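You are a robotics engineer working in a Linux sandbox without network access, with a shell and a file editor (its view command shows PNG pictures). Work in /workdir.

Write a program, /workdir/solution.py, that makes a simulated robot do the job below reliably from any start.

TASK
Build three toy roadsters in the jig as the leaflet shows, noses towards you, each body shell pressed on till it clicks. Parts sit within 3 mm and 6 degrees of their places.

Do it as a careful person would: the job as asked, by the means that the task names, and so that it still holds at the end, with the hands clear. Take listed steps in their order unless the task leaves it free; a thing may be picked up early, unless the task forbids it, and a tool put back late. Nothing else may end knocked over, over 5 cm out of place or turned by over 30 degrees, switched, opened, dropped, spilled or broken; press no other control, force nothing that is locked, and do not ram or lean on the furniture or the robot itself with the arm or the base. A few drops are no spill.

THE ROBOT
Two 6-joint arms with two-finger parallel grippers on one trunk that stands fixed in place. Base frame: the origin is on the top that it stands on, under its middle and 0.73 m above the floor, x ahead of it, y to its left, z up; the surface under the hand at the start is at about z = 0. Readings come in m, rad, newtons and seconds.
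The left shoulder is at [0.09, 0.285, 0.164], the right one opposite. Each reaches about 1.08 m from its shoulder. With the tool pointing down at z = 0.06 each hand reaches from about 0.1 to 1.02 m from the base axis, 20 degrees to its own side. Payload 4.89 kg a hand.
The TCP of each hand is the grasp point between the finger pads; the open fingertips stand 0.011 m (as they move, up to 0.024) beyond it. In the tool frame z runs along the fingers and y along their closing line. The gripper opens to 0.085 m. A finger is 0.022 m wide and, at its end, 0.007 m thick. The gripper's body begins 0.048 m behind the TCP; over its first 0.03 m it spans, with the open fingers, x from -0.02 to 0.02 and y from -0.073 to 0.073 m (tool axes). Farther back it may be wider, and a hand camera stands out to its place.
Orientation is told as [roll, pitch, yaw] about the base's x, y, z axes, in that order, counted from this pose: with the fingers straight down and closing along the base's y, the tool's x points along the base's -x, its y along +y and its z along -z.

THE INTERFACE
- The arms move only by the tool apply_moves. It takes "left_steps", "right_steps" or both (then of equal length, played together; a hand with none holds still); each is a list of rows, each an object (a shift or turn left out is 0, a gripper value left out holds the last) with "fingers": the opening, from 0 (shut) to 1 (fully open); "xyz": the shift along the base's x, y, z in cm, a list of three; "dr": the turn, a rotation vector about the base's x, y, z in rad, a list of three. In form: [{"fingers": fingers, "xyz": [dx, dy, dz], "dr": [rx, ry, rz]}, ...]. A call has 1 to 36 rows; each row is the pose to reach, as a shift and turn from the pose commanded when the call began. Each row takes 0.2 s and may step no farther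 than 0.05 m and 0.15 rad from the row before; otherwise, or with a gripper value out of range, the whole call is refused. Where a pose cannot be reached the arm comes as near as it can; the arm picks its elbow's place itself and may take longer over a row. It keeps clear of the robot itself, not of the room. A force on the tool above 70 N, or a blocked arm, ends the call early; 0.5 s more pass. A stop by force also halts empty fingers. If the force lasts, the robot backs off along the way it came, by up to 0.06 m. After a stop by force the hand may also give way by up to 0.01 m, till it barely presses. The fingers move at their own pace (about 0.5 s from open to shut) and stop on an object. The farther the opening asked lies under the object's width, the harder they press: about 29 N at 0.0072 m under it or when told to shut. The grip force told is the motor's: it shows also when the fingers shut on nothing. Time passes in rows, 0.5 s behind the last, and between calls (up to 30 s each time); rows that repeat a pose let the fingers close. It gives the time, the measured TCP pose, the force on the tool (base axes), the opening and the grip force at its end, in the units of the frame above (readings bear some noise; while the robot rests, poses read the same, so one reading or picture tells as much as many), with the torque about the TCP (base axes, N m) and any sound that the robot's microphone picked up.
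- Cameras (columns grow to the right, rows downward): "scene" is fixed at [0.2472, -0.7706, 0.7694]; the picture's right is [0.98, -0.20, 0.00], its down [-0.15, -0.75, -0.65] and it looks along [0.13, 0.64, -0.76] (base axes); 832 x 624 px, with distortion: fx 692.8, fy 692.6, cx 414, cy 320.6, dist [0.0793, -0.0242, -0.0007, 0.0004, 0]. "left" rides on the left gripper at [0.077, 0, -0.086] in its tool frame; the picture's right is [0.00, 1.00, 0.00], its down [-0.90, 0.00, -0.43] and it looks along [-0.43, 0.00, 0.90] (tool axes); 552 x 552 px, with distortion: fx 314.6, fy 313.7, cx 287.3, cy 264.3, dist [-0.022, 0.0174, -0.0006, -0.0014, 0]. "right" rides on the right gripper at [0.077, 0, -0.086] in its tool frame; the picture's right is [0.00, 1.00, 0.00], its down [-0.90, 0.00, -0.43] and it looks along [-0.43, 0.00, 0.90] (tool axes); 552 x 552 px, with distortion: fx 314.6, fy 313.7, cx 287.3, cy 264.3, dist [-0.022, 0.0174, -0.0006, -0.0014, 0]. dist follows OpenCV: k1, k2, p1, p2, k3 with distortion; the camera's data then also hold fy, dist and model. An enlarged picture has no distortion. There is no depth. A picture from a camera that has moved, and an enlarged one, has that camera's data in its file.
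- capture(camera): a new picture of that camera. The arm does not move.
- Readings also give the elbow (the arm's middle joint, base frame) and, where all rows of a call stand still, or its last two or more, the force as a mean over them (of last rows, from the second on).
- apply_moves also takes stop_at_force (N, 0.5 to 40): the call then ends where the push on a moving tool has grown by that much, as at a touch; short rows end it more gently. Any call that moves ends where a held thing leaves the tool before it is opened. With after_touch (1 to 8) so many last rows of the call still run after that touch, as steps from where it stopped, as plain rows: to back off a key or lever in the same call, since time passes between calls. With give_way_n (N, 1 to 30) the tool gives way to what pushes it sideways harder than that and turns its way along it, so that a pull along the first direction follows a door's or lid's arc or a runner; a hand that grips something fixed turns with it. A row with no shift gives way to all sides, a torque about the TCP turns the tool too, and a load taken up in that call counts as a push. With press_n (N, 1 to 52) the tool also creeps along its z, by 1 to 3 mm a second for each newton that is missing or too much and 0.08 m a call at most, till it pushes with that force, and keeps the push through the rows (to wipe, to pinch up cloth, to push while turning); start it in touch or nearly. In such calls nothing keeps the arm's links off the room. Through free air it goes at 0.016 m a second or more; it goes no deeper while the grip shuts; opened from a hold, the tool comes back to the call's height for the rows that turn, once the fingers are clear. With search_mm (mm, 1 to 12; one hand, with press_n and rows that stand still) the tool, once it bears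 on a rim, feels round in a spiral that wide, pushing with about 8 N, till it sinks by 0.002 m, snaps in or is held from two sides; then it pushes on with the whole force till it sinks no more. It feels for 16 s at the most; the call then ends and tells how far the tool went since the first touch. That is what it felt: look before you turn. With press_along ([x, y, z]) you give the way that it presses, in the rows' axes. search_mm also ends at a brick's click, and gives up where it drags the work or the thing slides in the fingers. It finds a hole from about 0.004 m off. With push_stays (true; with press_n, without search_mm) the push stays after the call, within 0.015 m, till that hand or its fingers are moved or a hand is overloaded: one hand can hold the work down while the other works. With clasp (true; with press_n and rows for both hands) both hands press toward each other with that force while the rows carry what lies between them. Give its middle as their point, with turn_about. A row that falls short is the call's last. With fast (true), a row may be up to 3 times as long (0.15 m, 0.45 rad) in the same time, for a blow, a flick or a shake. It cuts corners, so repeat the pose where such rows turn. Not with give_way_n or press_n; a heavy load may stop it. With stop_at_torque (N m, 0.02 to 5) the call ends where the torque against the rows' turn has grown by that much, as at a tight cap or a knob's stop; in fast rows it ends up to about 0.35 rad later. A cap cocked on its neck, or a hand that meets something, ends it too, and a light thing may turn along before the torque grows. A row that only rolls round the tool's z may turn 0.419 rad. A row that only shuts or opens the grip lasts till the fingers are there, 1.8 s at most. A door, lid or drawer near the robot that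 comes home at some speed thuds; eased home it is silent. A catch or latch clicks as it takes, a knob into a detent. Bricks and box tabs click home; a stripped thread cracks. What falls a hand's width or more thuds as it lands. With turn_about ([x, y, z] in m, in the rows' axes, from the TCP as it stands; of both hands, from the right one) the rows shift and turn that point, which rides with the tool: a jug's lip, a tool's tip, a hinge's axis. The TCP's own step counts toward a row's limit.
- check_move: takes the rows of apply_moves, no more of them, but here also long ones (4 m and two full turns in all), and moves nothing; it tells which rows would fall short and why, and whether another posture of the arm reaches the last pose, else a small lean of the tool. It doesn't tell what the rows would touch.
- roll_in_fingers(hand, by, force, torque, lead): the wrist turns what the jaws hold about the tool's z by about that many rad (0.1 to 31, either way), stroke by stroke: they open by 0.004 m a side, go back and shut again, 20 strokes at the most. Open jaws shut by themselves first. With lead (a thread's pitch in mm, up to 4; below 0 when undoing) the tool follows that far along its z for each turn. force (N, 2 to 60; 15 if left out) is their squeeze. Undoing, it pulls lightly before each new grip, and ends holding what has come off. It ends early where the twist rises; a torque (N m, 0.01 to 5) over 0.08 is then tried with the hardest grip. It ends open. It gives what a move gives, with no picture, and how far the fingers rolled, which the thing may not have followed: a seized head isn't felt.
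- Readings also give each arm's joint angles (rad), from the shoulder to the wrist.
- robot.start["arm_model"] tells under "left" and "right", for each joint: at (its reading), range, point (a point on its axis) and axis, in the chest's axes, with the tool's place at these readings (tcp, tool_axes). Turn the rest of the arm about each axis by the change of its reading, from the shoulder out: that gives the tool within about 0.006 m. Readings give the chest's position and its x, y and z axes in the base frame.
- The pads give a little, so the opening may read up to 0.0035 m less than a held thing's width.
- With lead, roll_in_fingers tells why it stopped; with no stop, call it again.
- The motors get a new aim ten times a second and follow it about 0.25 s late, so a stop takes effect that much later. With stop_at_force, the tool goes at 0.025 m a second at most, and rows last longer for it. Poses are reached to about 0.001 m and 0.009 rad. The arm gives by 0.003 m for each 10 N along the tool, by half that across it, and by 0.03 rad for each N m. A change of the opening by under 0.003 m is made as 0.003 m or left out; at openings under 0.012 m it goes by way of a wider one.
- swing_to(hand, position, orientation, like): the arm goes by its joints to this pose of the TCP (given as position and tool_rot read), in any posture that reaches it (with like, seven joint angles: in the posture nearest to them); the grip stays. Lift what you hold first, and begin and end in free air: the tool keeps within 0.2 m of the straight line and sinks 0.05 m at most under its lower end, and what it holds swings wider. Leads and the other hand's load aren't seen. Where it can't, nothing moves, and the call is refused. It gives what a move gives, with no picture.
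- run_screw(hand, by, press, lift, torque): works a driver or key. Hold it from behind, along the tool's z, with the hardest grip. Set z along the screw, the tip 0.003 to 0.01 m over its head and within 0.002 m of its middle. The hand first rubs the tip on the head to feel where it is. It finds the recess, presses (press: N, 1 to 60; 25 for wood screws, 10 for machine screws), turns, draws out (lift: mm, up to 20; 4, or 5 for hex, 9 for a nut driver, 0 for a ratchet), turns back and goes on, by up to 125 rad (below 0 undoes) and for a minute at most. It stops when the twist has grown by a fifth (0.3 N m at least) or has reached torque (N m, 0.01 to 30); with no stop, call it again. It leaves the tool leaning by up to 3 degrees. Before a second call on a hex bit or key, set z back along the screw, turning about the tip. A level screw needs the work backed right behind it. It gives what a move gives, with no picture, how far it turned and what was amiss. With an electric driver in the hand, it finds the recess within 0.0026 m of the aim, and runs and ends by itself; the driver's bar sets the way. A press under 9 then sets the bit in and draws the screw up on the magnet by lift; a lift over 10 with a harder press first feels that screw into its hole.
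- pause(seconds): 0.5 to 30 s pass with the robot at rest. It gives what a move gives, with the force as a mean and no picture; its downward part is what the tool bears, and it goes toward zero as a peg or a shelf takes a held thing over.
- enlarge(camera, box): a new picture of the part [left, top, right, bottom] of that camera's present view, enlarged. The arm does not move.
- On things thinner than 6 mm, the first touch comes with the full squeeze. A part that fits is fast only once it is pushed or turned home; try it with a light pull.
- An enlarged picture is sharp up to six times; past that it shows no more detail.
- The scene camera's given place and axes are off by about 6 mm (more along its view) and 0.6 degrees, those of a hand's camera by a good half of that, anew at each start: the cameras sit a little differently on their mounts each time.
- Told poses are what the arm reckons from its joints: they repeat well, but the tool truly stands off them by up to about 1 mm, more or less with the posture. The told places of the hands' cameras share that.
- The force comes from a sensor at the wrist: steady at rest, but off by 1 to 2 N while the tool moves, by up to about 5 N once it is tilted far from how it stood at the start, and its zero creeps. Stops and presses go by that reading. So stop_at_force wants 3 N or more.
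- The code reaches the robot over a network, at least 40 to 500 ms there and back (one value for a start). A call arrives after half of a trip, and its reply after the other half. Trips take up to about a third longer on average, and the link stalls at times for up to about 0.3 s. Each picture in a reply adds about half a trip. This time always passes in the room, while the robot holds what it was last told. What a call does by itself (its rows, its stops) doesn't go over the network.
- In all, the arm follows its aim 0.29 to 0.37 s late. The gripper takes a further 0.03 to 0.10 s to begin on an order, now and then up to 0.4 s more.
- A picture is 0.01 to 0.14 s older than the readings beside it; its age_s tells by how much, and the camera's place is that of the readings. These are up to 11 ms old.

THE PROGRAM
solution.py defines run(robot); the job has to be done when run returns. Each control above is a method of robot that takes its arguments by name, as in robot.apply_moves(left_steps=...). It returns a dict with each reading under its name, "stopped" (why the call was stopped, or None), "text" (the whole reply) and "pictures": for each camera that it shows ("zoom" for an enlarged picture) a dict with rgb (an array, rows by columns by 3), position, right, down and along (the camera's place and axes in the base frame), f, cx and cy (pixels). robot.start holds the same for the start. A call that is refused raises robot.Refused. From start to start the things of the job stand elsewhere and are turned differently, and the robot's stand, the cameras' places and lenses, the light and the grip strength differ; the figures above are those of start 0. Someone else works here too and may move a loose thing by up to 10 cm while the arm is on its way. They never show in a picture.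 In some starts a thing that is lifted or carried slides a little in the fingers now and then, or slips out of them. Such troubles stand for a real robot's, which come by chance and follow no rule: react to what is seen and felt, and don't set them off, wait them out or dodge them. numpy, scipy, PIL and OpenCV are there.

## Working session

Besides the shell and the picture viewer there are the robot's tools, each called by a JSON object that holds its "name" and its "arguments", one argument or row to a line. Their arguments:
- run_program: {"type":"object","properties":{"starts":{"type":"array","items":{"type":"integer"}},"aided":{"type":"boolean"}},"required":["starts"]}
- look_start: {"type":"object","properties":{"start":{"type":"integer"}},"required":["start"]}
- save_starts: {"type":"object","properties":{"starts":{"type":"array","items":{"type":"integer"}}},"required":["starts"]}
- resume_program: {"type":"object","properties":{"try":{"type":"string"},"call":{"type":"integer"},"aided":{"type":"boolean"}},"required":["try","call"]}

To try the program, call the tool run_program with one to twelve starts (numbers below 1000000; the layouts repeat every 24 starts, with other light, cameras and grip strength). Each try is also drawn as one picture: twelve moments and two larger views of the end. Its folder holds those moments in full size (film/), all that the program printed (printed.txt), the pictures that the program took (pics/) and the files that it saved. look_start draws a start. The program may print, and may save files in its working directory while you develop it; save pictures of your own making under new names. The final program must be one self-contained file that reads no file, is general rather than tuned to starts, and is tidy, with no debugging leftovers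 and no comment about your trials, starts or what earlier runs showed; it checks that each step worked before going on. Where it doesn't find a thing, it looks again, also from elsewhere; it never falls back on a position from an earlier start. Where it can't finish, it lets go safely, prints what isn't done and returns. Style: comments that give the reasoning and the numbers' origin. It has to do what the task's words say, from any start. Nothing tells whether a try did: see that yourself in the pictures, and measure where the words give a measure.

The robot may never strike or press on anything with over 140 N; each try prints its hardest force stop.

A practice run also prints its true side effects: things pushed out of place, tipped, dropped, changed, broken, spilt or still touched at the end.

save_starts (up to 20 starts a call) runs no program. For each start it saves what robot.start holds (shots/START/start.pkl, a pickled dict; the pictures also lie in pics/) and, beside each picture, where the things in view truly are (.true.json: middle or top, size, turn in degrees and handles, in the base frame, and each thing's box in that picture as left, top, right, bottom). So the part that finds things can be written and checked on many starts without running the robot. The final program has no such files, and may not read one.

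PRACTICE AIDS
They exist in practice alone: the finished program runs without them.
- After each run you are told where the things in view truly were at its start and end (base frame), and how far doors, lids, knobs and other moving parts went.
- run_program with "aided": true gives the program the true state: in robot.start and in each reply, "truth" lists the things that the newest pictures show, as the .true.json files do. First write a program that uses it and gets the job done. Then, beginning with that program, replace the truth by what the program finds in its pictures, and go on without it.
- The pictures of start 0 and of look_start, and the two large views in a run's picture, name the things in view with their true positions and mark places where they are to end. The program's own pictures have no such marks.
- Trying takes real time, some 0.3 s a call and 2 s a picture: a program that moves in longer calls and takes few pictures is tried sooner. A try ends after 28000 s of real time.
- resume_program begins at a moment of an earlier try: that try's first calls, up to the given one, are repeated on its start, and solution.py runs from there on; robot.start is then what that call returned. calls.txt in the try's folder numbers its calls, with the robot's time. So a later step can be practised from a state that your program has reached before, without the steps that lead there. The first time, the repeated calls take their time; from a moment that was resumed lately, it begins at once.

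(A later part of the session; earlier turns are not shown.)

{"name": "run_program", "arguments": {
  "starts": [0,16],
  "aided": true
}}

```text
start 0: the program ran to its end; ended at 712 s after 455 calls; force stops 0; side effects: none; picture: runs/009_start0/film.png
truly, at the start (base frame, m): roadster chassis middle [0.318, 0.225, 0.007], turned -92.0 degrees; wheel axle middle [0.426, 0.284, 0.013], turned 34.0 degrees; wheel axle middle [0.444, 0.258, 0.013], turned 34.0 degrees; seat tub middle [0.383, -0.17, 0.013], turned -14.0 degrees; roadster chassis middle [0.15, 0.216, 0.007], turned -103.0 degrees; wheel axle middle [0.463, 0.232, 0.013], turned 34.0 degrees; wheel axle middle [0.481, 0.205, 0.013], turned 34.0 degrees; seat tub middle [0.321, -0.335, 0.013], turned -1.0 degrees; roadster chassis middle [0.259, 0.393, 0.007], turned -98.0 degrees; wheel axle middle [0.499, 0.179, 0.013], turned 34.0 degrees; wheel axle middle [0.517, 0.153, 0.013], turned 34.0 degrees; seat tub middle [0.196, -0.437, 0.013], turned -108.0 degrees; body shell middle [0.238, -0.169, 0.015], turned -107.0 degrees; body shell middle [0.258, -0.253, 0.015], turned -94.0 degrees; body shell middle [0.2, -0.345, 0.015], turned -93.0 degrees; roadster leaflet middle [0.57, -0.293, 0.133], turned -76.0 degrees
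truly, at the end (base frame, m): roadster chassis middle [0.283, -0.068, 0.023], turned -90.0 degrees; wheel axle middle [0.32, 0.107, 0.02], turned -91.0 degrees; wheel axle middle [0.25, 0.021, 0.019], turned -90.0 degrees; seat tub middle [0.283, -0.068, 0.032], turned -90.0 degrees; wheel axle middle [0.314, 0.021, 0.015], turned -90.0 degrees; wheel axle middle [0.249, -0.069, 0.015], turned -89.0 degrees; seat tub middle [0.282, 0.021, 0.031], turned -90.0 degrees; roadster chassis middle [0.286, 0.108, 0.023], turned -91.0 degrees; wheel axle middle [0.315, -0.069, 0.015], turned -90.0 degrees; wheel axle middle [0.253, 0.108, 0.015], turned -88.0 degrees; seat tub middle [0.288, 0.107, 0.032], turned -91.0 degrees; body shell middle [0.279, -0.068, 0.033], turned -90.0 degrees; body shell middle [0.282, 0.021, 0.032], turned -91.0 degrees; body shell middle [0.286, 0.108, 0.033], turned -91.0 degrees; axle rack middle [0.472, 0.219, 0.004], turned -55.0 degrees
, 0.0441]
left_tool_rot: [0.0, 0.012, 3.128]
left_ft_force: [-0.7, 0.5, 1.6]
left_ft_torque: [-0.09, -0.04, 0.0]
left_finger_gap: 0.0437
left_gripper_force: 26.8
left_joint angles: [0.595, 0.026, 0.0, 2.431, 2.468, 1.578, -2.56]
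left_elbow: [0.0659, 0.4079, 0.589]
right_position: [-0.0495, -0.201, 0.3796]
right_tool_rot: [0.0, 0.0, 1.498]
right_ft_force: [0.9, 0.0, 0.2]
right_ft_torque: [0.0, 0.11, 0.02]
right_finger_gap: 0.0507
right_gripper_force: 0.0
right_joint angles: [1.456, -0.675, 0.0, 1.918, 1.243, 1.571, -0.04]
right_elbow: [0.0231, -0.6832, 0.4959]
left joints allow a turn about the tool's z of: [0.349, -5.585]
chest position: [0.0, -0.0001, 0.1641]
chest axes: [[1.0, 0.0, 0.0], [0.0, 1.0, 0.0], [0.0, 0.0, 1.0]]
stopped in row 18 (left hand): the force on the tool changed by as much as was asked; the commanded pose now lies on the row's line, as far along as the tool got
[243 968s] press  [ 2.44 -0.86 -5.99  0.02 -0.19 -0.16] clock: 708.5
left_position: [0.2867, 0.107, 0.0385]
left_tool_rot: [0.0, 0.019, 3.127]
left_ft_force: [-2.6, 3.1, 27.7]
left_mean force: [-2.36, 2.64, 23.68]
left_ft_torque: [0.09, -0.04, 0.02]
left_finger_gap: 0.0437
left_gripper_force: 27.1
left_joint angles: [0.597, 0.045, 0.0, 2.436, 2.498, 1.581, -2.559]
left_elbow: [0.0721, 0.403, 0.589]
right_position: [-0.0495, -0.201, 0.3795]
right_tool_rot: [0.0, 0.0, 1.498]
right_ft_force: [0.9, -0.2, 0.4]
right_mean force: [0.96, -0.14, 0.32]
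right_ft_torque: [0.02, 0.11, 0.01]
right_finger_gap: 0.0507
right_gripper_force: 0.0
right_joint angles: [1.456, -0.675, 0.0, 1.918, 1.243, 1.571, -0.04]
right_elbow: [0.0231, -0.6832, 0.4959]
left joints allow a turn about the tool's z of: [0.349, -5.585]
chest position: [0.0, -0.0001, 0.1641]
chest axes: [[1.0, 0.0, 0.0003], [0.0, 1.0, 0.0001], [-0.0003, -0.0001, 1.0]]
heard: snap ['stopped', 'text', 'clock', 'left_position', 'left_tool_rot', 'left_ft_force', 'left_mean force', 'left_ft_torque', 'left_finger_gap', 'left_gripper_force', 'left_joint angles', 'left_elbow', 'right_position', 'right_tool_rot', 'right_ft_force', 'right_mean force', 'right_ft_torque', 'right_finger_gap', 'right_gripper_force', 'right_joint angles', 'right_elbow', "left joints allow a turn about the tool's z of", 'chest position', 'chest axes', 'heard', 'truth', 'pictures']
[244 975s] seated [0.91, 0.95, 0.0, 0.0, 0.0, 0.0, 0.0, 0.46, 0.0, 0.0, 0.82, 0.0, 0.0, 0.52, 0.0, 0.66] [ 4.16 -0.31  0.97 -0.12 -0.26 -0.34] jig [282.22  19.29   0.28  -0.01  -0.27  -0.12]

start 16: the program ran to its end; ended at 694 s after 370 calls; force stops 0; side effects: none; picture: runs/009_start16/film.png
truly, at the start (base frame, m): roadster chassis middle [0.209, 0.152, 0.007], turned -74.0 degrees; wheel axle middle [0.391, 0.333, 0.013], turned -10.0 degrees; wheel axle middle [0.386, 0.302, 0.013], turned -10.0 degrees; seat tub middle [0.37, -0.241, 0.013], turned -3.0 degrees; roadster chassis middle [0.239, 0.22, 0.007], turned -89.0 degrees; wheel axle middle [0.381, 0.27, 0.013], turned -10.0 degrees; wheel axle middle [0.375, 0.239, 0.013], turned -10.0 degrees; seat tub middle [0.359, -0.339, 0.013], turned -5.0 degrees; roadster chassis middle [0.152, 0.324, 0.007], turned -90.0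 degrees; wheel axle middle [0.37, 0.207, 0.013], turned -10.0 degrees; wheel axle middle [0.365, 0.176, 0.013], turned -10.0 degrees; seat tub middle [0.332, -0.48, 0.013], turned -64.0 degrees; body shell middle [0.27, -0.212, 0.015], turned -87.0 degrees; body shell middle [0.247, -0.296, 0.015], turned -89.0 degrees; body shell middle [0.189, -0.39, 0.015], turned -92.0 degrees; roadster leaflet middle [0.547, -0.337, 0.133], turned -94.0 degrees
truly, at the end (base frame, m): roadster chassis middle [0.278, 0.06, 0.023], turned -90.0 degrees; wheel axle middle [0.314, -0.118, 0.018], turned -90.0 degrees; wheel axle middle [0.248, -0.118, 0.018], turned -90.0 degrees; seat tub middle [0.279, 0.06, 0.032], turned -90.0 degrees; wheel axle middle [0.315, -0.031, 0.018], turned -91.0 degrees; wheel axle middle [0.249, -0.029, 0.018], turned -93.0 degrees; seat tub middle [0.282, -0.03, 0.03], turned -92.0 degrees; wheel axle middle [0.314, 0.06, 0.015], turned -88.0 degrees; wheel axle middle [0.248, 0.059, 0.015], turned -90.0 degrees; seat tub middle [0.281, -0.118, 0.03], turned -90.0 degrees; body shell middle [0.281, -0.118, 0.031], turned -89.0 degrees; body shell middle [0.281, -0.03, 0.031], turned -92.0 degrees; body shell middle [0.291, 0.058, 0.041], turned -90.0 degrees; axle rack middle [0.378, 0.254, 0.004], turned -99.0 degrees
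n: [0.2994, 0.0591, 0.0737]
left_tool_rot: [-0.056, 0.944, -0.045]
left_ft_force: [1.5, 1.0, 2.4]
left_ft_torque: [-0.07, -0.08, 0.13]
left_finger_gap: 0.0427
left_gripper_force: 27.7
left_joint angles: [0.445, 0.45, 0.0, 1.824, 1.384, 1.196, 0.248]
left_elbow: [0.224, 0.3342, 0.547]
right_position: [-0.0502, -0.2002, 0.38]
right_tool_rot: [-0.006, 0.0, 1.494]
right_ft_force: [0.4, -0.5, -0.2]
right_ft_torque: [0.07, 0.05, -0.02]
right_finger_gap: 0.0516
right_gripper_force: 0.0
right_joint angles: [1.464, -0.674, 0.0, 1.918, 1.246, 1.576, -0.03]
right_elbow: [0.0253, -0.683, 0.496]
left joints allow a turn about the tool's z of: [3.316, -2.793]
chest position: [0.0001, 0.0002, 0.164]
chest axes: [[1.0, 0.0, 0.0], [0.0, 1.0, 0.0], [0.0, 0.0, 1.0]]
stopped in row 5 (left hand): the force on the tool changed by as much as was asked; the commanded pose now lies on the row's line, as far along as the tool got
[204 903s] press  [ 3.1   0.3   5.11 -0.11  0.9   0.21] clock: 689.5
left_position: [0.3013, 0.0592, 0.0538]
left_tool_rot: [-0.047, 0.953, -0.038]
left_ft_force: [0.4, -0.1, 23.3]
left_mean force: [2.0, 0.64, 10.85]
left_ft_torque: [0.14, 0.02, 0.12]
left_finger_gap: 0.0437
left_gripper_force: 41.1
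left_joint angles: [0.443, 0.49, 0.0, 1.829, 1.419, 1.197, 0.248]
left_elbow: [0.2379, 0.328, 0.539]
right_position: [-0.0502, -0.2002, 0.38]
right_tool_rot: [-0.006, 0.0, 1.494]
right_ft_force: [0.6, -0.6, -0.1]
right_mean force: [0.38, -0.61, -0.04]
right_ft_torque: [0.08, 0.07, -0.02]
right_finger_gap: 0.0516
right_gripper_force: 0.1
right_joint angles: [1.464, -0.674, 0.0, 1.918, 1.246, 1.576, -0.03]
right_elbow: [0.0253, -0.683, 0.496]
left joints allow a turn about the tool's z of: [3.316, -2.793]
chest position: [0.0001, 0.0002, 0.164]
chest axes: [[1.0, 0.0, 0.0002], [0.0, 1.0, 0.0], [-0.0002, 0.0, 1.0]] ['stopped', 'text', 'clock', 'left_position', 'left_tool_rot', 'left_ft_force', 'left_mean force', 'left_ft_torque', 'left_finger_gap', 'left_gripper_force', 'left_joint angles', 'left_elbow', 'right_position', 'right_tool_rot', 'right_ft_force', 'right_mean force', 'right_ft_torque', 'right_finger_gap', 'right_gripper_force', 'right_joint angles', 'right_elbow', "left joints allow a turn about the tool's z of", 'chest position', 'chest axes', 'truth', 'pictures']
[205 908s] seated [0.36, 0.82, 0.0, 0.0, 0.0, 0.0, 0.0, 0.0, 0.67, 0.0, 0.73, 0.0, 0.0, 0.42, 0.0, 0.44] [ 2.53 -1.83  0.16  0.12  0.41  0.28] jig [281.43 -29.3   -0.26  -0.42   0.48   0.  ]
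```

```bash
cd /workdir; grep -E '^\[|^the|^no|heard|sound' runs/009_start0/printed.txt | cut -c1-190 | sed 's/  */ /g; s/the force on the tool.*//' | grep -v ' held ' | head -150
```

```text
[0 9s] leaflet [0.96] (np.float64(0.8735838243562929), array([ 481.29, -315. , -0.96, -0.5 , 0.03, 13.62]))
[1 17s] leaflet [] None
[2 33s] jig [0.84] 0.84 [281.32 17.86 -2.84 -0.06 -0.27 0.23]
[3 48s] calibrate [0.92]
[4 51s] calibrate [0.86]
[5 57s] calibrate [0.96]
[6 62s] calibrate [0.87]
[7 62s] mount right [ 1.82 -2.03 -2.49 -0.04 -0.28 0.14] [281.91 20.12 0. 0. 0. -0.19] 0.09
[8 86s] survey [0.87, 0.91, 0.69, 0.75, 0.69] [('hell', np.float64(0.71)), ('hell', np.float64(0.71)), ('hell', np.float64(0.6)), (' tub', np.float64(0.58)), (' tub', np.float64(0.56))]
[9 112s] survey [0.45, 0.67, 0.31, 0.0, 0.69, 0.57] [('hell', np.float64(0.71)), ('hell', np.float64(0.71)), ('hell', np.float64(0.6)), (' tub', np.float64(0.58)), (' tub', np.float64(0.58))
[10 128s] calibrate [0.91]
[11 132s] calibrate [0.92]
[12 137s] calibrate [0.92]
[13 142s] calibrate [0.93]
[14 142s] mount left [ 0.38 -0.16 -3.07 -0.22 0.07 0.36] [282.34 19.45 0. 0. 0. -0.07] 0.1
[15 162s] survey [0.0, 0.0, 0.0, 0.69, 0.0, 0.0, 0.65, 0.65, 0.81, 0.0, 0.61] [('hell', np.float64(0.71)), ('hell', np.float64(0.71)), ('hell', np.float64(0.6)), ('ssis', np.float64(0.59)), 
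[16 186s] survey [0.0, 0.0, 0.0, 0.68, 0.0, 0.0, 0.0, 0.0, 0.76, 0.0, 0.29, 0.69, 0.59, 0.69, 0.58] [('hell', np.float64(0.71)), ('hell', np.float64(0.71)), ('hell', np.float64(0.6)), ('ssis
[17 186s] grip left 0.72 [ 0. 0. 26.5 0. 0. 0. ] 48.0 [318.65 224.65 -0. -0.04 -0.01 -1.68]
[18 198s] locate [0.85] chassis [319.26 224.67 0.11 -0.18 -0.04 -1.67] [ 0.61 0.03 0.11 -0.14 -0.03 0.01]
[19 205s] closed 35.9 [ 0.04 -0.05 0.21 0.23 -0.07 -0.06] [-0.9, -0.5, 0.9] 29.0
[21 212s] over [0.94, 0.98] [ 0.28 0.05 12.4 -0.3 -0.17 0.04] jig [282.45 19.41 0.08 -0.02 0.01 -0.09]
[23 214s] over [0.94, 0.96] [ 0.83 0.03 5.1 -0.33 -0.31 0.05] jig [282.12 19.19 0.01 -0.03 0.03 -0.12]
[24 216s] entry [ 0.64 0.32 5.1 0.28 0.08 -0. ]
[25 219s] touch [-0.16 0.22 0.3 0.28 0.08 -0. ] [0.0, -0.8, 1.0] stopped in row 7 (left hand): 
[26 223s] seated [0.84, 0.96] [-0.41 -0.19 0.05 -0.35 -0.02 -0.03] jig [282.3 19.38 0.31 -0.05 0.08 -0.01]
[27 227s] grip right 1.82 [ 0. 0. 26.5 0. 0. 0. ] 48.0 [150.85 215.25 -0.2 0.02 -0.05 -12.78]
[28 234s] locate [0.82] chassis [151. 215.27 -0.04 -0.31 0.02 -13.26] [ 0.14 0.05 0.16 -0.34 0.04 -0.48]
[29 241s] closed 35.9 [-0.15 0.12 -0.14 -0.14 -0.1 0.26] [-0.1, -0.1, 1.1] 28.3
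[31 247s] over [0.9, 0.95] [ 0.22 -1.15 12.71 0.08 -0.39 0.25] jig [282.08 20.2 0.13 -0.05 0.09 -0.09]
[33 250s] over [0.9, 0.89] [-0.67 0.31 5.45 0.03 -0.43 0.3 ] jig [282.3 20.13 -0.16 -0.05 0.11 -0.13]
[34 252s] entry [ 0.26 0.06 5.45 0.13 0.12 -0.21]
[35 255s] touch [ 0.62 0.32 -0.45 0.24 -0.39 -0.21] [-0.6, 0.4, 0.9] stopped in row 7 (right hand): 
[36 260s] seated [0.8, 0.93, 0.52] [ 0.8 0.36 -0.35 -0.2 -0.51 -0.23] jig [281.86 19.97 0.2 -0.04 0.09 -0.21]
[37 260s] grip right 1.32 [ 0. 0. 26.5 0. 0. 0. ] 48.0 [150.85 215.25 -0.2 0.02 -0.05 -12.78]
[38 264s] locate [0.0] chassis [156.75 212.28 -0.21 0.02 -0.05 -16.94] [ 6.42 -1.59 -0.01 -0. -0. -4.16]
the chassis is no longer where it was
[39 275s] survey [0.87, 0.88, 0.7, 0.74, 0.59, 0.0, 0.4, 0.0, 0.0, 0.0, 0.0, 0.0] [('hell', np.float64(0.71)), ('hell', np.float64(0.71)), ('hell', np.float64(0.6)), (' tub', np.float64(0.58
[40 286s] survey [0.23, 0.51, 0.32, 0.0, 0.67, 0.0, 0.57, 0.0, 0.0, 0.0, 0.0, 0.0] [('hell', np.float64(0.71)), ('hell', np.float64(0.71)), ('hell', np.float64(0.6)), (' tub', np.float64(0.5
[41 303s] survey [0.0, 0.0, 0.0, 0.0, 0.0, 0.74, 0.0, 0.56, 0.6, 0.0, 0.0, 0.0, 0.0] [('hell', np.float64(0.71)), ('hell', np.float64(0.71)), ('hell', np.float64(0.6)), (' tub', np.float64(0
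[42 311s] grip right 2.2 [ 0. 0. 26.5 0. 0. 0. ] 48.0 [260.82 392.25 -1.81 -0.03 -0.01 171.77]
[43 318s] locate [0.86] chassis [259.67 392.73 -0.27 -0.02 0.37 -8.66] [ 1.21 -0.31 1.54 -0.6 -0.09 179.57]
[44 318s] grip right 1.7 [ 0. 0. 26.5 0. 0. 0. ] 48.0 [259.67 392.73 -0.27 -0.02 0.37 -8.66]
[45 321s] grip right 2.02 [ 0. 0. 26.5 0. 0. 180. ] 48.0 [259.67 392.73 -0.27 -0.02 0.37 -8.66]
[46 326s] locate [0.86] chassis [259.59 392.62 -0. 0.03 0.52 -8.66] [-0.07 -0.11 0.27 0.04 0.15 0.01]
[47 332s] closed 35.9 [ 0.33 -0.26 -0.81 -0.05 -0.06 0.03] [-0.2, 0.4, 3.0] 28.2
[49 339s] over [0.91, 0.97] [-0. -0.33 12.44 0.04 0.12 0.21] jig [281.52 20.21 0.12 -0.04 0.07 -0.16]
[51 344s] over [0.92, 0.95] [-0.13 -0.25 5.13 -0.02 0.21 0.27] jig [281.81 20.31 0.18 -0.03 0.08 -0.22]
[52 346s] entry [-0.15 -0.25 5.13 -0.02 0.26 0.29]
[53 348s] touch [-0.04 0.41 -0.67 -0.13 0.03 -0.22] [0.6, 0.2, 0.7] stopped in row 7 (right hand): 
[54 354s] seated [0.84, 0.93, 0.0, 0.71] [ 0.19 0.27 -0.64 0.13 0.47 -0.34] jig [281.61 20.32 0.08 -0.04 0.07 -0.17]
[55 359s] grip left 1.34 [ 0. 0. 17.38 0. 0. 0. ] 57.5 [428.97 282.15 11.76 -0. -0. 129.89]
[56 362s] grip left 1.39 [ 0. 0. 17.38 0. 0. 0. ] 57.5 [445.24 257.23 12.19 -0.03 -0.06 124.37]
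[57 365s] grip left 1.44 [ 0. 0. 17.38 0. 0. 0. ] 57.5 [462.93 230.91 11.78 -0. -0. 124.46]
[58 367s] grip left 1.49 [ 0. 0. 17.38 0. 0. 0. ] 57.5 [481.07 204.44 11.99 0. 0.01 124.23]
[59 370s] grip right 1.51 [ 0. 0. 17.38 0. 0. 0. ] 57.5 [500.79 175.9 12.76 -0. -0. 125.81]
[60 376s] locate [0.86] wheel axle [498.8 178.97 13.09 -0.47 -0.92 124.45] [ 3.65 -0.19 0.33 -0.84 0. -1.36]
[61 383s] closed 45.6 [-0.03 -0.27 0.27 -0.15 0.01 -0.05] [0.5, -0.3, 0.3] 28.5
[63 392s] over [0.97, 0.6] [-0.02 0.15 18.61 0.07 -0.02 -0.22] jig [282.14 20.25 -0.01 -0.06 0.08 -0.22]
[65 395s] over [0.96, 0.64] [ 0.2 0.25 11.54 0.21 -0.01 -0.36] jig [282.4 20.2 -0.04 -0.09 0.08 -0.26]
[66 397s] entry [ 0.22 0.16 10.34 0.18 -0.07 0.09]
[67 401s] touch [ 0.23 0.26 -3.46 0.18 -0.07 0.09] [-1.3, -0.7, 6.9] None
[68 407s] seated [0.76, 0.96, 0.57, 0.81, 0.0] [-1.2 -0.02 -1.32 0.23 0. 0.05] jig [281.97 19.98 0.06 -0.06 0.1 0.04]
[69 412s] grip left 1.34 [ 0. 0. 17.38 0. 0. 0. ] 57.5 [428.97 282.15 11.76 -0. -0. 129.89]
[70 415s] grip left 1.39 [ 0. 0. 17.38 0. 0. 0. ] 57.5 [445.24 257.23 12.19 -0.03 -0.06 124.37]
[71 417s] grip left 1.44 [ 0. 0. 17.38 0. 0. 0. ] 57.5 [462.93 230.91 11.78 -0. -0. 124.46]
[72 420s] grip left 1.49 [ 0. 0. 17.38 0. 0. 0. ] 57.5 [481.07 204.44 11.99 0. 0.01 124.23]
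[73 422s] grip right 1.54 [ 0. 0. 17.38 0. 0. 0. ] 57.5 [481.07 204.44 11.99 0. 0.01 124.23]
[74 426s] locate [0.92] wheel axle [480.74 205.37 13.16 -0.4 -0.75 124.24] [ 0.96 -0.25 1.17 -0.7 0. 0.02]
[75 433s] closed 46.0 [-0.38 0.29 -0.47 0.22 0.17 0.14] [0.4, 0.3, 0.6] 28.2
[77 442s] over [0.97, 0.56] [ 0.02 0.01 19.34 -0.22 0.02 0.05] jig [282.56 19.88 -0.11 -0.02 0.07 0.05]
[79 445s] over [0.94, 0.56] [-0.02 -0.07 10.85 -0.3 0.05 0.05] jig [282.74 19.75 -0.16 0.02 0.03 0.08]
[80 447s] entry [-0. -0.05 10.95 -0.24 -0.02 0.08]
[81 450s] touch [ 0.02 0.07 -2.85 0.22 -0.07 0.02] [-0.5, 1.0, 1.1] stopped in row 9 (right hand): 
[82 455s] seated [0.84, 0.86, 0.5, 0.58, 0.0, 0.42] [-0.3 -0.19 -1.41 0.03 -0. 0.48] jig [282.96 19.62 -0.22 0.04 0.1 -0.3 ]
[83 460s] grip left 1.34 [ 0. 0. 17.38 0. 0. 0. ] 57.5 [428.97 282.15 11.76 -0. -0. 129.89]
[84 462s] grip left 1.39 [ 0. 0. 17.38 0. 0. 0. ] 57.5 [445.24 257.23 12.19 -0.03 -0.06 124.37]
[85 464s] grip left 1.44 [ 0. 0. 17.38 0. 0. 0. ] 57.5 [462.93 230.91 11.78 -0. -0. 124.46]
[86 467s] grip right 1.56 [ 0. 0. 17.38 0. 0. 0. ] 57.5 [462.93 230.91 11.78 -0. -0. 124.46]
[87 472s] locate [0.94] wheel axle [463.01 231.36 13.16 -0.52 -0.99 124.35] [ 0.33 -0.32 1.38 -0.91 0. -0.1 ]
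[88 479s] closed 45.6 [-0.17 -0.28 -1.07 0.01 0.12 0.08] [0.8, 0.2, 0.4] 28.0
[90 488s] over [0.96, 0.51] [ 2.19 -0.94 18.4 -0.04 -0. -0.32] jig [281.95 20.31 -0.24 0.03 0.08 -0.16]
[92 491s] over [0.97, 0.52] [ 0.12 -0.54 10.23 0.05 0.02 0.13] jig [282.22 20.34 -0.3 0.03 0.06 -0.17]
[93 493s] entry [ 0.11 -0.53 10.23 0.07 0.05 0.13]
[94 496s] touch [-0.3 0.3 -2.96 0.07 0.05 0.13] [0.4, 1.0, 1.9] stopped in row 9 (right hand): 
[95 501s] seated [0.85, 0.94, 0.53, 0.53, 0.55, 0.35, 0.0] [-1.49 0.28 -1.26 -0.2 0. 0.19] jig [282.04 20.19 0.12 0.02 0.06 -0.12]
[96 505s] grip left 1.34 [ 0. 0. 17.38 0. 0. 0. ] 57.5 [428.97 282.15 11.76 -0. -0. 129.89]
[97 508s] grip left 1.39 [ 0. 0. 17.38 0. 0. 0. ] 57.5 [445.24 257.23 12.19 -0.03 -0.06 124.37]
[98 511s] grip right 1.59 [ 0. 0. 17.38 0. 0. 0. ] 57.5 [445.24 257.23 12.19 -0.03 -0.06 124.37]
[99 516s] locate [0.96] wheel axle [444.56 258.04 12.85 -0.27 -0.51 124.25] [ 1.05 0.1 0.66 -0.42 0. -0.12]
[100 523s] closed 45.6 [-0.17 -0.19 -0.67 0.05 0.12 -0.08] [-0.3, 0.3, 3.0] 28.3
[102 532s] over [0.95, 0.55] [-0.44 0.16 18.96 0.15 0.14 0.19] jig [282.57 19.91 -0.21 0.02 0.05 -0.19]
[104 535s] over [0.93, 0.39] [ 0.05 0.53 10.72 0.23 0.14 0.06] jig [282.55 19.71 -0.27 0.03 0.04 -0.18]
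[105 537s] entry [-0.04 0.43 10.72 0.23 0.13 0.06]
[106 539s] touch [-0.16 0.33 8.42 0.23 0.13 0.06] [1.1, 0.2, 0.8] stopped in row 5 (right hand): 
[108 542s] over [0.97, 0.47] [-0.39 0.75 13.8 0.2 0.14 -0.09] jig [282.9 19.61 -0.64 0.04 0.02 -0.01]
[109 544s] entry [ 0.17 -0.36 11.19 -0.16 -0.09 -0.12]
[110 547s] touch [ 0.48 0.27 1.29 -0.16 -0.09 -0.12] [0.4, 0.6, 1.2] stopped in row 9 (right hand): 
[112 550s] over [0.97, 0.43] [-0.11 -0.76 13.43 -0.29 -0.16 -0.36] jig [283.01 19.62 -0.49 0.06 0.04 0.26]
[113 552s] entry [-0.01 -0.62 11.43 -0.19 -0.22 0.13]
[114 555s] touch [-0.21 -0.59 1.13 -0.19 -0.16 0.13] [0.5, 0.7, 1.3] stopped in row 9 (right hand): 
[116 558s] over [0.99, 0.43] [-0.16 0.1 13.46 -0.28 -0.19 -0.08] jig [283.08 20.05 -0.33 0.07 0.05 0.49]
[117 560s] entry [-0.08 0.13 10.66 -0.21 -0.23 -0.08]
[118 563s] touch [-0.19 0.08 0.96 0.19 0.18 -0.08] [0.3, 0.8, 1.2] stopped in row 8 (right hand): 
[119 568s] seated [0.94, 0.85, 0.5, 0.54, 0.65, 0.0, 0.83, 0.62] [-0.02 -0.34 0.55 -0.24 0. 0.54] jig [282.6 19.82 -0.27 0.13 0.15 0.01]
[120 572s] grip left 1.34 [ 0. 0. 17.38 0. 0. 0. ] 57.5 [428.97 282.15 11.76 -0. -0. 129.89]
[121 574s] grip left 1.61 [ 0. 0. 17.38 0. 0. 0. ] 57.5 [518.84 149.81 12.6 -0. -0.01 128.08]
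[122 576s] grip right 1.62 [ 0. 0. 17.38 0. 0. 0. ] 57.5 [428.97 282.15 11.76 -0. -0. 129.89]
[123 580s] locate [0.95] wheel axle [426.74 284.31 13.2 -0.36 -0.7 124.25] [ 3.09 0.32 1.45 -0.64 0.02 -5.63]
[124 587s] closed 46.0 [ 0.18 -0.26 -0.42 -0.07 -0.1 0.27] [0.1, 0.7, 0.6] 28.4
[126 596s] over [0.97, 0.39] [-0.45 -0.15 17.99 -0.2 -0.05 0.2 ] jig [282.84 20.05 -0.09 0.12 0.14 -0.07]
[128 599s] over [0.96, 0.36] [-0.11 -0.12 9.92 -0.17 -0.03 0.16] jig [283.11 20.27 0.05 0.11 0.13 -0.1 ]
[129 601s] entry [-0.14 0.09 10.92 -0.16 0.02 0.21]
[130 604s] touch [-0.03 0.15 0.82 -0.16 0.02 0.21] [0.2, -0.4, 0.5] stopped in row 8 (right hand): 
[131 609s] seated [0.94, 0.51, 0.0, 0.89, 0.79, 0.0, 0.0, 0.28, 0.0] [-0.05 -0. 0.19 -0.02 0. 0.23] jig [282.85 20.17 0.31 0.09 0.1 -0.12]
[132 613s] grip left 1.61 [ 0. 0. 17.38 0. 0. 0. ] 57.5 [518.84 149.81 12.6 -0. -0.01 128.08]
[133 615s] grip left 1.92 [ 0. 0. 17.38 0. 0. 180. ] 57.5 [518.84 149.81 12.6 -0. -0.01 128.08]
[134 621s] locate [0.82] wheel axle [518.19 151.68 13.67 0.59 1.11 125.71] [ 1.87 -0.64 1.07 1.02 -0.04 -2.36]
[135 627s] closed 46.0 [-0.07 0.51 -0.57 -0.04 -0.13 -0.19] [-0.7, 0.3, 3.4] 28.6
[137 635s] over [0.9, 0.53] [ 0.07 1.14 18.54 -0.33 -0.06 -0.61] jig [282.79 19.6 -0.11 0.05 0.09 -0.02]
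[139 638s] over [0.93, 0.56] [-0.06 0.29 10.31 -0.01 -0.14 -0.4 ] jig [282.54 19.52 -0.07 0.04 0.08 0.01]
[140 640s] entry [ 0.01 0.18 11.31 -0.05 -0.05 0.09]
[141 644s] touch [ 0.58 0.13 -3.19 -0.05 -0.17 0.1 ] [-1.0, -0.3, 7.2] None
[142 648s] seated [0.76, 0.86, 0.0, 0.0, 0.8, 0.0, 0.0, 0.0, 0.63, 0.84] [ 1.79 0.13 -1.14 -0.03 -0. -0.06] jig [282.93 19.4 0.63 0.1 0.03 -0.02]
[143 652s] grip right 1.37 [ 0. 0. 32.82 0. 0. 0. ] 39.0 [ 383.07 -169.07 -0.83 0.05 0.01 75.87]
[144 658s] locate [0.89] seat tub [ 383.13 -169.22 -0.46 0.12 0.1 75.8 ] [-0.13 -0.09 0.38 0.1 0.03 -0.07]
[145 665s] closed 27.3 [-0.3 -0.22 -0.34 -0.37 -0.01 -0. ] [0.6, 0.4, 0.9] 28.5
[147 672s] over [0.88, 0.68] [-0.62 -0.31 20.19 -0.06 0.15 -0.69] jig [283.27 19.89 0.39 0.13 0.02 -0.06]
[149 675s] over [0.9, 0.56] [-0.85 -0.22 11.37 -0.27 0.22 -0.2 ] jig [283.64 20.06 0.47 0.13 0.03 -0.09]
[150 677s] entry [ 0.13 -0.69 11.37 -0.2 0.27 -0.29]
[151 681s] touch [ 0.69 0.54 2.57 0.31 0.16 -0.18] [0.7, 0.9, 0.9] stopped in row 8 (right hand): 
[153 684s] over [0.91, 0.56] [-0.24 0.13 13.58 0.11 -0.11 -0.02] jig [284.08 20.1 0.71 0.09 0.03 -0.17]
[154 686s] entry [-0.06 0.27 10.38 0.14 -0.09 -0.06]
[155 688s] touch [ 0.05 0.3 2.38 0.14 -0.09 -0.06] [1.1, 0.5, 1.7] stopped in row 8 (right hand): 
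[157 692s] over [0.92, 0.53] [-0.45 -0.17 13.81 0.1 -0.07 0.09] jig [284.1 20.18 0.87 0.07 0.03 -0.24]
[158 694s] entry [-0.26 -0.24 10.71 0.13 -0.05 0.05]
[159 697s] touch [-0.26 -0.1 2.31 0.13 -0.05 0.05] [0.3, 0.4, 1.0] stopped in row 8 (right hand): 
[161 700s] over [0.91, 0.58] [-0.41 -0.45 13.53 -0.34 0.01 0.15] jig [284.15 20. 1.04 0.06 0.03 -0.26]
[162 702s] entry [ 0.7 -0.49 10.63 -0.27 -0.01 0.09]
[163 705s] touch [ 0.6 -0.18 1.93 -0.16 0.34 0.1 ] [0.5, 0.1, 0.6] stopped in row 8 (right hand): 
[165 708s] over [0.92, 0.48] [-0.95 -0.26 14.45 -0.27 0.27 0.13] jig [284.35 19.96 1.1 0.06 0.04 -0.19]
[166 710s] entry [ 0.57 -0.18 11.04 0.21 -0.3 0.05]
[167 713s] touch [ 0.57 -0.03 2.04 0.21 -0.3 0.05] [1.3, 0.8, 1.1] stopped in row 9 (right hand): 
[168 720s] seated [0.83, 0.47, 0.84, 0.23, 0.0, 0.16, 0.46, 0.56, 0.41, 0.0, 0.0] [-0.29 -0.13 1.15 0.07 0.09 0.63] jig [284.68 20.01 1.03 0.01 0.03 -0.2 ]
[169 720s] grip right 0.99 [ 0. 0. 32.82 0. 0. 0. ] 39.0 [ 320.36 -335.33 -1.29 0.01 0.05 88.56]
[170 725s] locate [0.88] seat tub [ 320.93 -334.24 -0.5 0.08 0.16 88.57] [ 1.11 -0.54 0.79 0.12 0.03 0.01]
[171 733s] closed 27.3 [ 0.78 -0.4 -0.38 -0.02 -0.05 0.05] [0.2, 0.4, -0.2] 28.5
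[173 741s] over [0.88, 0.45] [ 0.1 0.14 20.11 -0.47 0.11 0. ] jig [284.15 20.21 1.19 0. 0.03 -0.02]
[175 744s] over [0.89, 0.28] [ 0.25 0.09 11.15 -0.1 0.08 -0.09] jig [283.77 20.04 1.29 0. 0.03 0.03]
[176 746s] entry [ 0.25 0.18 11.15 -0.12 0.1 -0.12]
[177 748s] touch [ 0.83 0.15 9.15 -0. -0.08 -0.12] [0.7, -0.3, 1.0] stopped in row 5 (right hand): 
```

View /workdir/runs/009_start0/film.png

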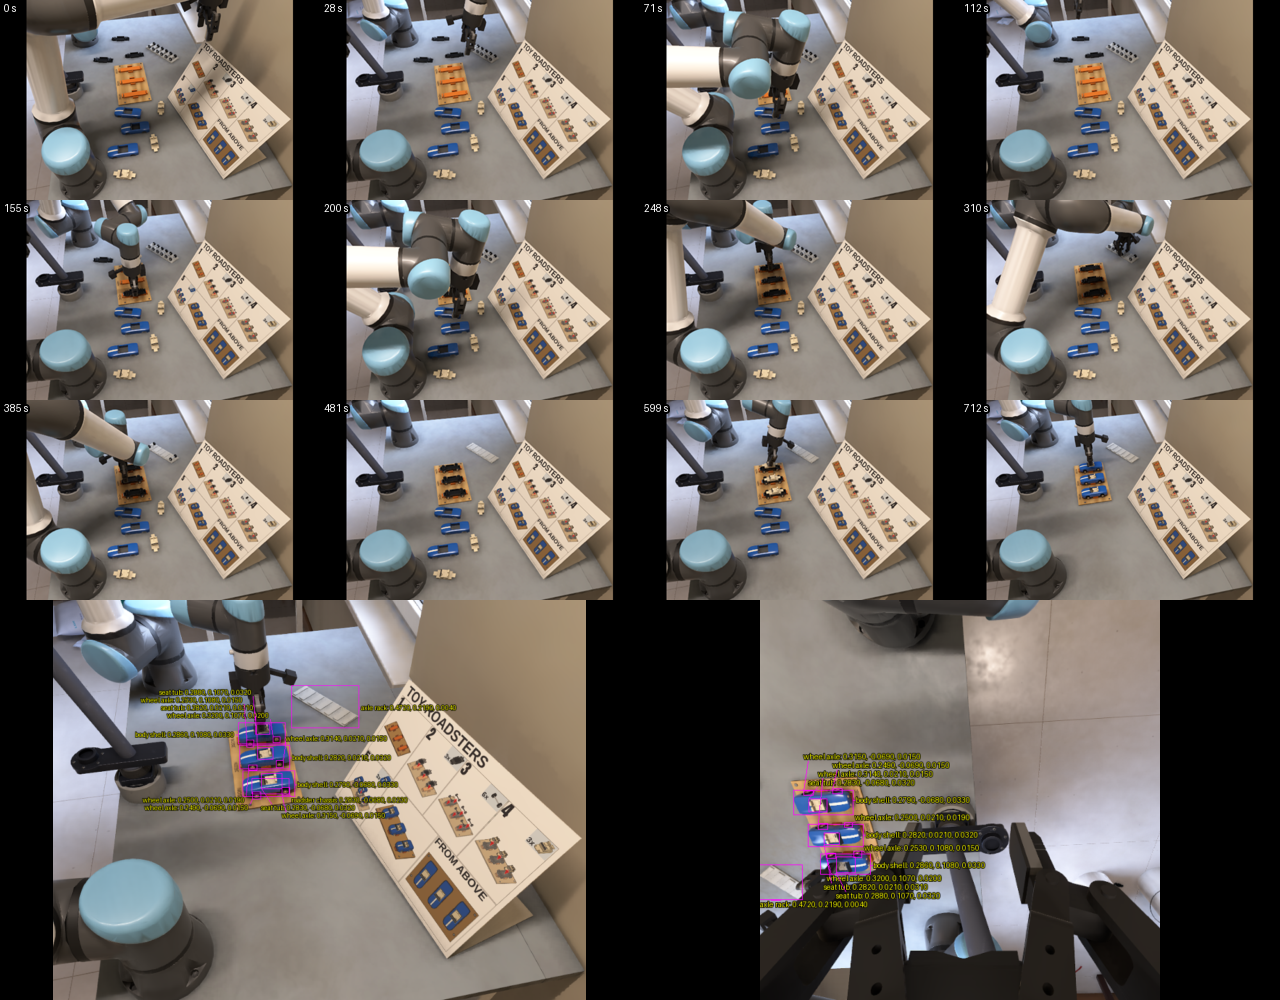

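```bash
cd /workdir; cat > w/lg.sh <<'E'
#!/bin/bash
# usage: lg.sh run pattern
grep -E "$2" /workdir/runs/$1/printed.txt | sed 's/np.float64//g; s/  */ /g; s/\[ /[/g; s/stopped in row.*the force on the tool changed.*/STOP/' | cut -c1-${3:-170}
E
chmod +x w/lg.sh; w/lg.sh 009_start16 'touch|press |heard|^the|^no|grip |locate' 150 | tail -62; echo;  w/lg.sh 009_start0 'press |heard'; w/lg.sh 009_start16 ' held ' | tail -22;  python3 w/off.py 009_start0 21 26 60 65 68 107 108 119 149
```

```text
[31 242s] grip right 2.93 [0. 0. 26.5 0. 0. 180. ] 48.0 [152.93 324.16 -1.54 0.02 0.11 -0.42]
[32 244s] grip right 3.21 [0. 0. 26.5 0. 0. 180. ] 48.0 [151.67 323.95 -1.69 -0.13 -0.55 0.59]
[33 246s] grip right 4.03 [7.97 0. 28.86 0. 20. 0. ] 48.0 [152.93 324.16 -1.54 0.02 0.11 -0.42]
[34 255s] locate [0.83] chassis [151.95 324.12 -0.73 0.08 0.41 0.01] [-0.98 -0.05 0.81 0.06 0.3 0.43]
[41 280s] touch [0.51 -0.27 -0.07 -0.3 -0.12 -0.19] [0.6, 0.9, 1.7] STOP
[43 285s] grip right 3.21 [0. 0. 26.5 0. 0. 180. ] 48.0 [151.67 323.95 -1.69 -0.13 -0.55 0.59]
[44 289s] grip right 4.05 [4.84 -0. 28.28 18.82 -0. 179.01] 48.0 [151.67 323.95 -1.69 -0.13 -0.55 0.59]
[45 292s] grip right 4.15 [7.97 0. 28.86 0. 20. 0. ] 48.0 [151.67 323.95 -1.69 -0.13 -0.55 0.59]
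[46 297s] locate [0.0] chassis [162.17 314.95 -1.69 -0.11 -0.56 4.59] [10.41 -9.11 -0.12 0.04 -0.01 4. ]
the chassis is no longer where it was
[50 340s] grip left 0.69 [0. 0. 26.5 0. 0. 0. ] 48.0 [209.81 153.21 1.11 -0.06 -0.12 -163.04]
[51 352s] locate [0.74] chassis [210.31 152.76 0.64 0.15 -0.32 16.43] [-0.35 0.58 -0.47 0.61 0.28 179.47]
[52 352s] grip left 0.69 [0. 0. 26.5 0. 0. 0. ] 48.0 [210.31 152.76 0.64 0.15 -0.32 16.43]
[53 361s] locate [0.83] chassis [210.62 151.97 -0.43 -0.04 -0.22 15.59] [0.07 -0.84 -1.07 -0.17 0.12 -0.84]
[60 383s] touch [0.2 -0.62 0.03 -0.15 0.02 -0.08] [-0.4, -0.3, 0.4] STOP
[62 389s] grip left 0.75 [0. 0. 17.38 0. 0. 0. ] 57.5 [390.58 333.28 10.88 0.01 0.01 79.9 ]
[63 394s] locate [0.97] wheel axle [391.32 333.84 12.22 -0.15 -0.13 79.87] [0.68 -0.63 1.34 -0.19 0. -0.03]
[70 421s] touch [-0.1 0.06 -0.28 0.02 0.29 0.15] [-1.1, 0.2, 0.6] STOP
[72 427s] grip left 0.76 [0. 0. 17.38 0. 0. 0. ] 57.5 [386.36 301.02 11.28 -0.03 -0.02 80.7 ]
[73 432s] locate [0.95] wheel axle [385.6 302.22 12.35 -0.27 -0.22 80.06] [1.06 0.95 1.07 -0.29 -0. -0.64]
[80 456s] touch [-0.01 -0.41 -0.46 -0.12 0.02 -0.09] [-0.3, 0.1, 0.4] STOP
[82 462s] grip left 0.77 [0. 0. 17.38 0. 0. 0. ] 57.5 [379.93 269.59 11.26 0.01 0.01 79.86]
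[83 468s] locate [0.92] wheel axle [380.73 270.69 12.48 -0.12 -0.1 80.01] [1.23 -0.59 1.22 -0.16 -0. 0.15]
[90 492s] touch [0.31 -0.83 -0.08 -0.32 -0.17 0.11] [-0.2, -0.1, -0.2] STOP
[92 497s] grip left 0.79 [0. 0. 17.38 0. 0. 0. ] 57.5 [374.39 237.77 11.19 0.02 0.02 79.56]
[93 503s] locate [0.95] wheel axle [375.24 239.29 12.56 -0.12 -0.1 80.16] [1.64 -0.56 1.37 -0.16 -0. 0.6 ]
[100 528s] touch [0.1 -0.33 -0.2 0.13 -0.04 0.06] [0.2, 0.2, 0.6] STOP
[102 533s] grip left 0.81 [0. 0. 17.38 0. 0. 0. ] 57.5 [369.1 206.23 11.16 0.02 0.02 79.52]
[103 539s] locate [0.96] wheel axle [369.92 207.15 12.64 0.22 0.18 80.22] [1.05 -0.64 1.48 0.23 -0. 0.69]
[110 563s] touch [0.2 -0.07 -3.3 0.13 -0.05 0.17] [-0.2, 0.7, 4.3] None
[112 569s] grip left 0.84 [0. 0. 17.38 0. 0. 0. ] 57.5 [363.59 174.26 11.2 0.03 0.03 78.82]
[113 574s] locate [0.97] wheel axle [364.77 175.16 13.33 0.39 0.32 80.44] [1.11 -0.99 2.14 0.43 0. 1.62]
[120 599s] touch [-0.04 0.03 -2.58 -0.18 0.1 0.24] [0.7, -0.2, 0.8] STOP
[122 609s] grip right 1.13 [0. 0. 32.82 0. 0. 0. ] 39.0 [332.14 -479.14 0.6 -0.04 0.01 27.09]
[123 615s] locate [0.88] seat tub [332.4 -479.82 0.14 -0.1 0.34 26.19] [-0.07 -0.73 -0.46 0.02 0.34 -0.9 ]
[130 639s] touch [0.09 -0.09 0.61 0.01 0.1 0.11] [0.0, -0.2, 2.3] STOP
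[132 645s] grip right 0.69 [0. 0. 32.82 0. 0. 0. ] 39.0 [358.49 -339.21 -1.09 0.01 0.04 84.79]
[133 650s] locate [0.89] seat tub [359.43 -337.87 -0.62 -0.13 0.18 84.77] [1.43 -0.81 0.47 -0.01 0.18 -0.02]
[140 675s] touch [0.16 -0. 0.42 0.18 0.23 0.04] [0.0, -0.3, 1.6] STOP
[142 681s] grip right 0.78 [0. 0. 32.82 0. 0. 0. ] 39.0 [368.79 -239.88 -1.79 0.1 0.01 87.72]
[143 686s] locate [0.91] seat tub [370.13 -239.64 -0.77 -0.07 0.18 87.56] [0.3 -1.32 1.02 -0.01 0.22 -0.16]
[150 711s] touch [0.02 0.39 2.97 0.07 0.06 0.1 ] [0.8, -0.2, 1.5] STOP
[154 720s] touch [-0.08 0.37 3.26 0.01 0.08 0.04] [0.8, -0.2, 1.2] STOP
[158 728s] touch [0.32 0.1 3.4 0.01 0.08 0.09] [0.7, -0.7, 1.9] STOP
[162 738s] touch [0.13 0.15 3.45 -0.01 0.06 -0.03] [0.2, -0.5, 1.0] STOP
[166 748s] touch [0.06 0.1 3.49 -0. 0.06 -0. ] [0.5, -0.7, 1.0] STOP
[168 755s] grip right 0.66 [0. 0. 26.25 0. 0. 0. ] 55.0 [270.23 -212.6 0.32 0.01 0.01 3.58]
[169 760s] locate [0.86] body shell [271.42 -212.13 -0.38 -0.14 0.48 3.53] [1.22 0.4 -0.7 -0.14 0.47 -0.05]
[176 787s] touch [-0.04 0.33 -2.17 0.21 0.55 0.28] [1.5, -1.4, 7.7] None
[178 793s] press [1.18 0.83 -5.73 0.49 -0.2 0.29] clock: 613.2
heard: snap ['stopped', 'text', 'clock', 'left_position', 'left_tool_rot', 'left_ft_force', 'left_mean force', 'left_ft_torque', 'left_finger_gap', 'l
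[180 803s] grip left 2.01 [0. 0. 26.25 0. 0. 0. ] 55.0 [247.11 -295.67 -2. -0.05 -0.03 1.33]
[181 810s] locate [0.86] body shell [248. -295.95 -0.99 -0.24 0.07 0.97] [0.88 -0.3 1.01 -0.19 0.1 -0.35]
[188 839s] touch [1.55 -0.25 -1.08 -0.2 -0.42 -0.01] [1.1, 0.5, 1.5] STOP
[190 844s] press [2.36 -0.35 -2.76 0.2 -0.83 0.16] clock: 653.5
heard: snap ['stopped', 'text', 'clock', 'left_position', 'left_tool_rot', 'left_ft_force', 'left_mean force', 'left_ft_torque', 'left_finger_gap', 'l
[192 850s] grip left 3.05 [0. 0. 26.25 0. 0. 180. ] 55.0 [188.98 -390.84 -0.41 0.04 -0. -2.22]
[193 857s] grip left 4.18 [4.63 -0. 28.05 18.82 -0. 179.01] 55.0 [188.98 -390.84 -0.41 0.04 -0. -2.22]
[194 862s] grip left 4.67 [11.12 0. 28.77 0. 30. 0. ] 55.0 [188.98 -390.84 -0.41 0.04 -0. -2.22]
[195 867s] locate [0.88] body shell [189.24 -390.65 -0.67 -0.6 -0.08 -2.24] [0.26 0.2 -0.26 -0.64 -0.09 -0.02]
[202 897s] touch [1.34 -0.25 24.84 -0.43 0.4 0.21] [1.5, 1.0, 2.4] STOP
[204 903s] press [3.1 0.3 5.11 -0.11 0.9 0.21] clock: 689.5

[219 870s] press [0.86 0.33 -1.86 0.1 -0.28 -0.1 ] clock: 642.4
[231 912s] press [2.36 1.28 -5.65 0.51 -0.22 0.17] clock: 671.3
heard: snap ['stopped', 'text', 'clock', 'left_position', 'left_tool_rot', 'left_ft_force', 'left_mean force', 'left_ft_torque', 'left_finger_gap', 'left_gripper_force', 
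[243 968s] press [2.44 -0.86 -5.99 0.02 -0.19 -0.16] clock: 708.5
heard: snap ['stopped', 'text', 'clock', 'left_position', 'left_tool_rot', 'left_ft_force', 'left_mean force', 'left_ft_torque', 'left_finger_gap', 'left_gripper_force', 
[95 519s] held 0.97 [-0.13 -0.03 -0.18 0.1 0. -0.1 ] 0.97 [1.34 -0.14 -2.1 0.16 -0. -0.08]
[97 523s] held 0.96 [0.19 0.02 -0.17 0.01 0. -0.01] 0.96 [0.19 0.02 -0.17 0.01 0. -0.01]
[105 553s] held 0.98 [0.4 -0.06 -0.33 -0.07 0. 0.03] 0.98 [-0.65 -0.06 1.04 -0.01 0. 0.05]
[107 557s] held 0.96 [0.21 -0.01 -0.22 -0.07 0. 0.05] 0.98 [-1.53 -0.07 2.05 -0. 0. 0.06]
[115 588s] held 0.97 [0.49 -0.04 -0.34 -0.13 0. 0.17] 0.97 [0.94 -0.05 -0.95 -0.15 0. 0.15]
[117 592s] held 0.97 [0.31 -0.04 -0.41 -0.02 0. 0.01] 0.97 [1.56 -0.05 -2.07 -0.04 -0. 0.02]
[125 631s] held 0.88 [0.21 0.08 0.13 0.04 0.17 -0. ] 0.92 [-0.23 0.07 -0.68 -0. 2.28 -0. ]
[127 634s] held 0.89 [0.03 0.02 -0.09 -0.01 0.08 0.01] 0.91 [-0.53 0.03 -0.77 0.05 2.27 0.01]
[135 666s] held 0.92 [0.18 0.07 0.23 -0.02 1.56 0.24] 0.92 [-0.21 0.06 0.45 -0.03 2.18 0.23]
[137 670s] held 0.92 [-0.02 0.03 -0.17 0.01 0.37 -0. ] 0.92 [-0.02 0.03 -0.17 0.01 0.37 -0. ]
[145 701s] held 0.88 [0.16 0.04 0.79 -0.14 0.28 -0.04] 0.9 [-0.08 0.05 -0.05 -0.12 2.06 -0.02]
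[147 705s] held 0.9 [-0.1 0.01 0.17 -0.08 -0.01 0.03] 0.91 [-0.19 0.02 -0.9 -0.04 1.76 0.03]
[151 714s] held 0.88 [-0.07 -0.03 0.12 -0.1 0.04 -0.01] 0.9 [-0.67 -0.01 -0.76 -0.05 2.66 0.02]
[155 723s] held 0.88 [-0.02 -0.01 0.03 -0.02 0.01 0.01] 0.91 [0.28 0.01 -1.34 0. 1.26 0.03]
[159 732s] held 0.88 [0. 0.01 -0. -0.01 -0. 0.02] 0.9 [0.4 0.03 -1.51 0.03 1.26 0.05]
[163 742s] held 0.88 [-0.03 0. 0. 0.02 0.01 0.02] 0.91 [0.33 0.01 -1.52 0.04 1.41 0.03]
[171 772s] held 0.77 [1.98 -0.05 -1.05 0.21 -0.88 -0.14] 0.86 [1.37 0.15 -4.55 0.2 3.71 0.08]
[173 776s] held 0.84 [-0.02 0.09 0.43 0.21 -0.4 0.05] 0.86 [0.7 0.24 3.4 0.25 -4.95 0.3 ]
[183 824s] held 0.88 [1.47 0.38 -0.98 0.6 -0.81 0.2 ] 0.87 [1.73 0.32 -1.27 0.55 -0.9 0.15]
[185 828s] held 0.86 [0.07 0.15 -0.1 0.37 -0.08 0.07] 0.87 [-0.25 -0.16 -2.45 0.36 2.88 -0.37]
[197 884s] held 0.39 [0.01 0.32 0.01 -0.17 -0.51 0.17] 0.46 [4.04 -0.39 -6.84 0.11 -9.88 0.09]
[199 890s] held 0.43 [0.39 -0.03 -0.61 -0.08 -0.16 0.24] 0.75 [4.61 0.34 -3.23 0.53 -13.4 0.3 ]
```

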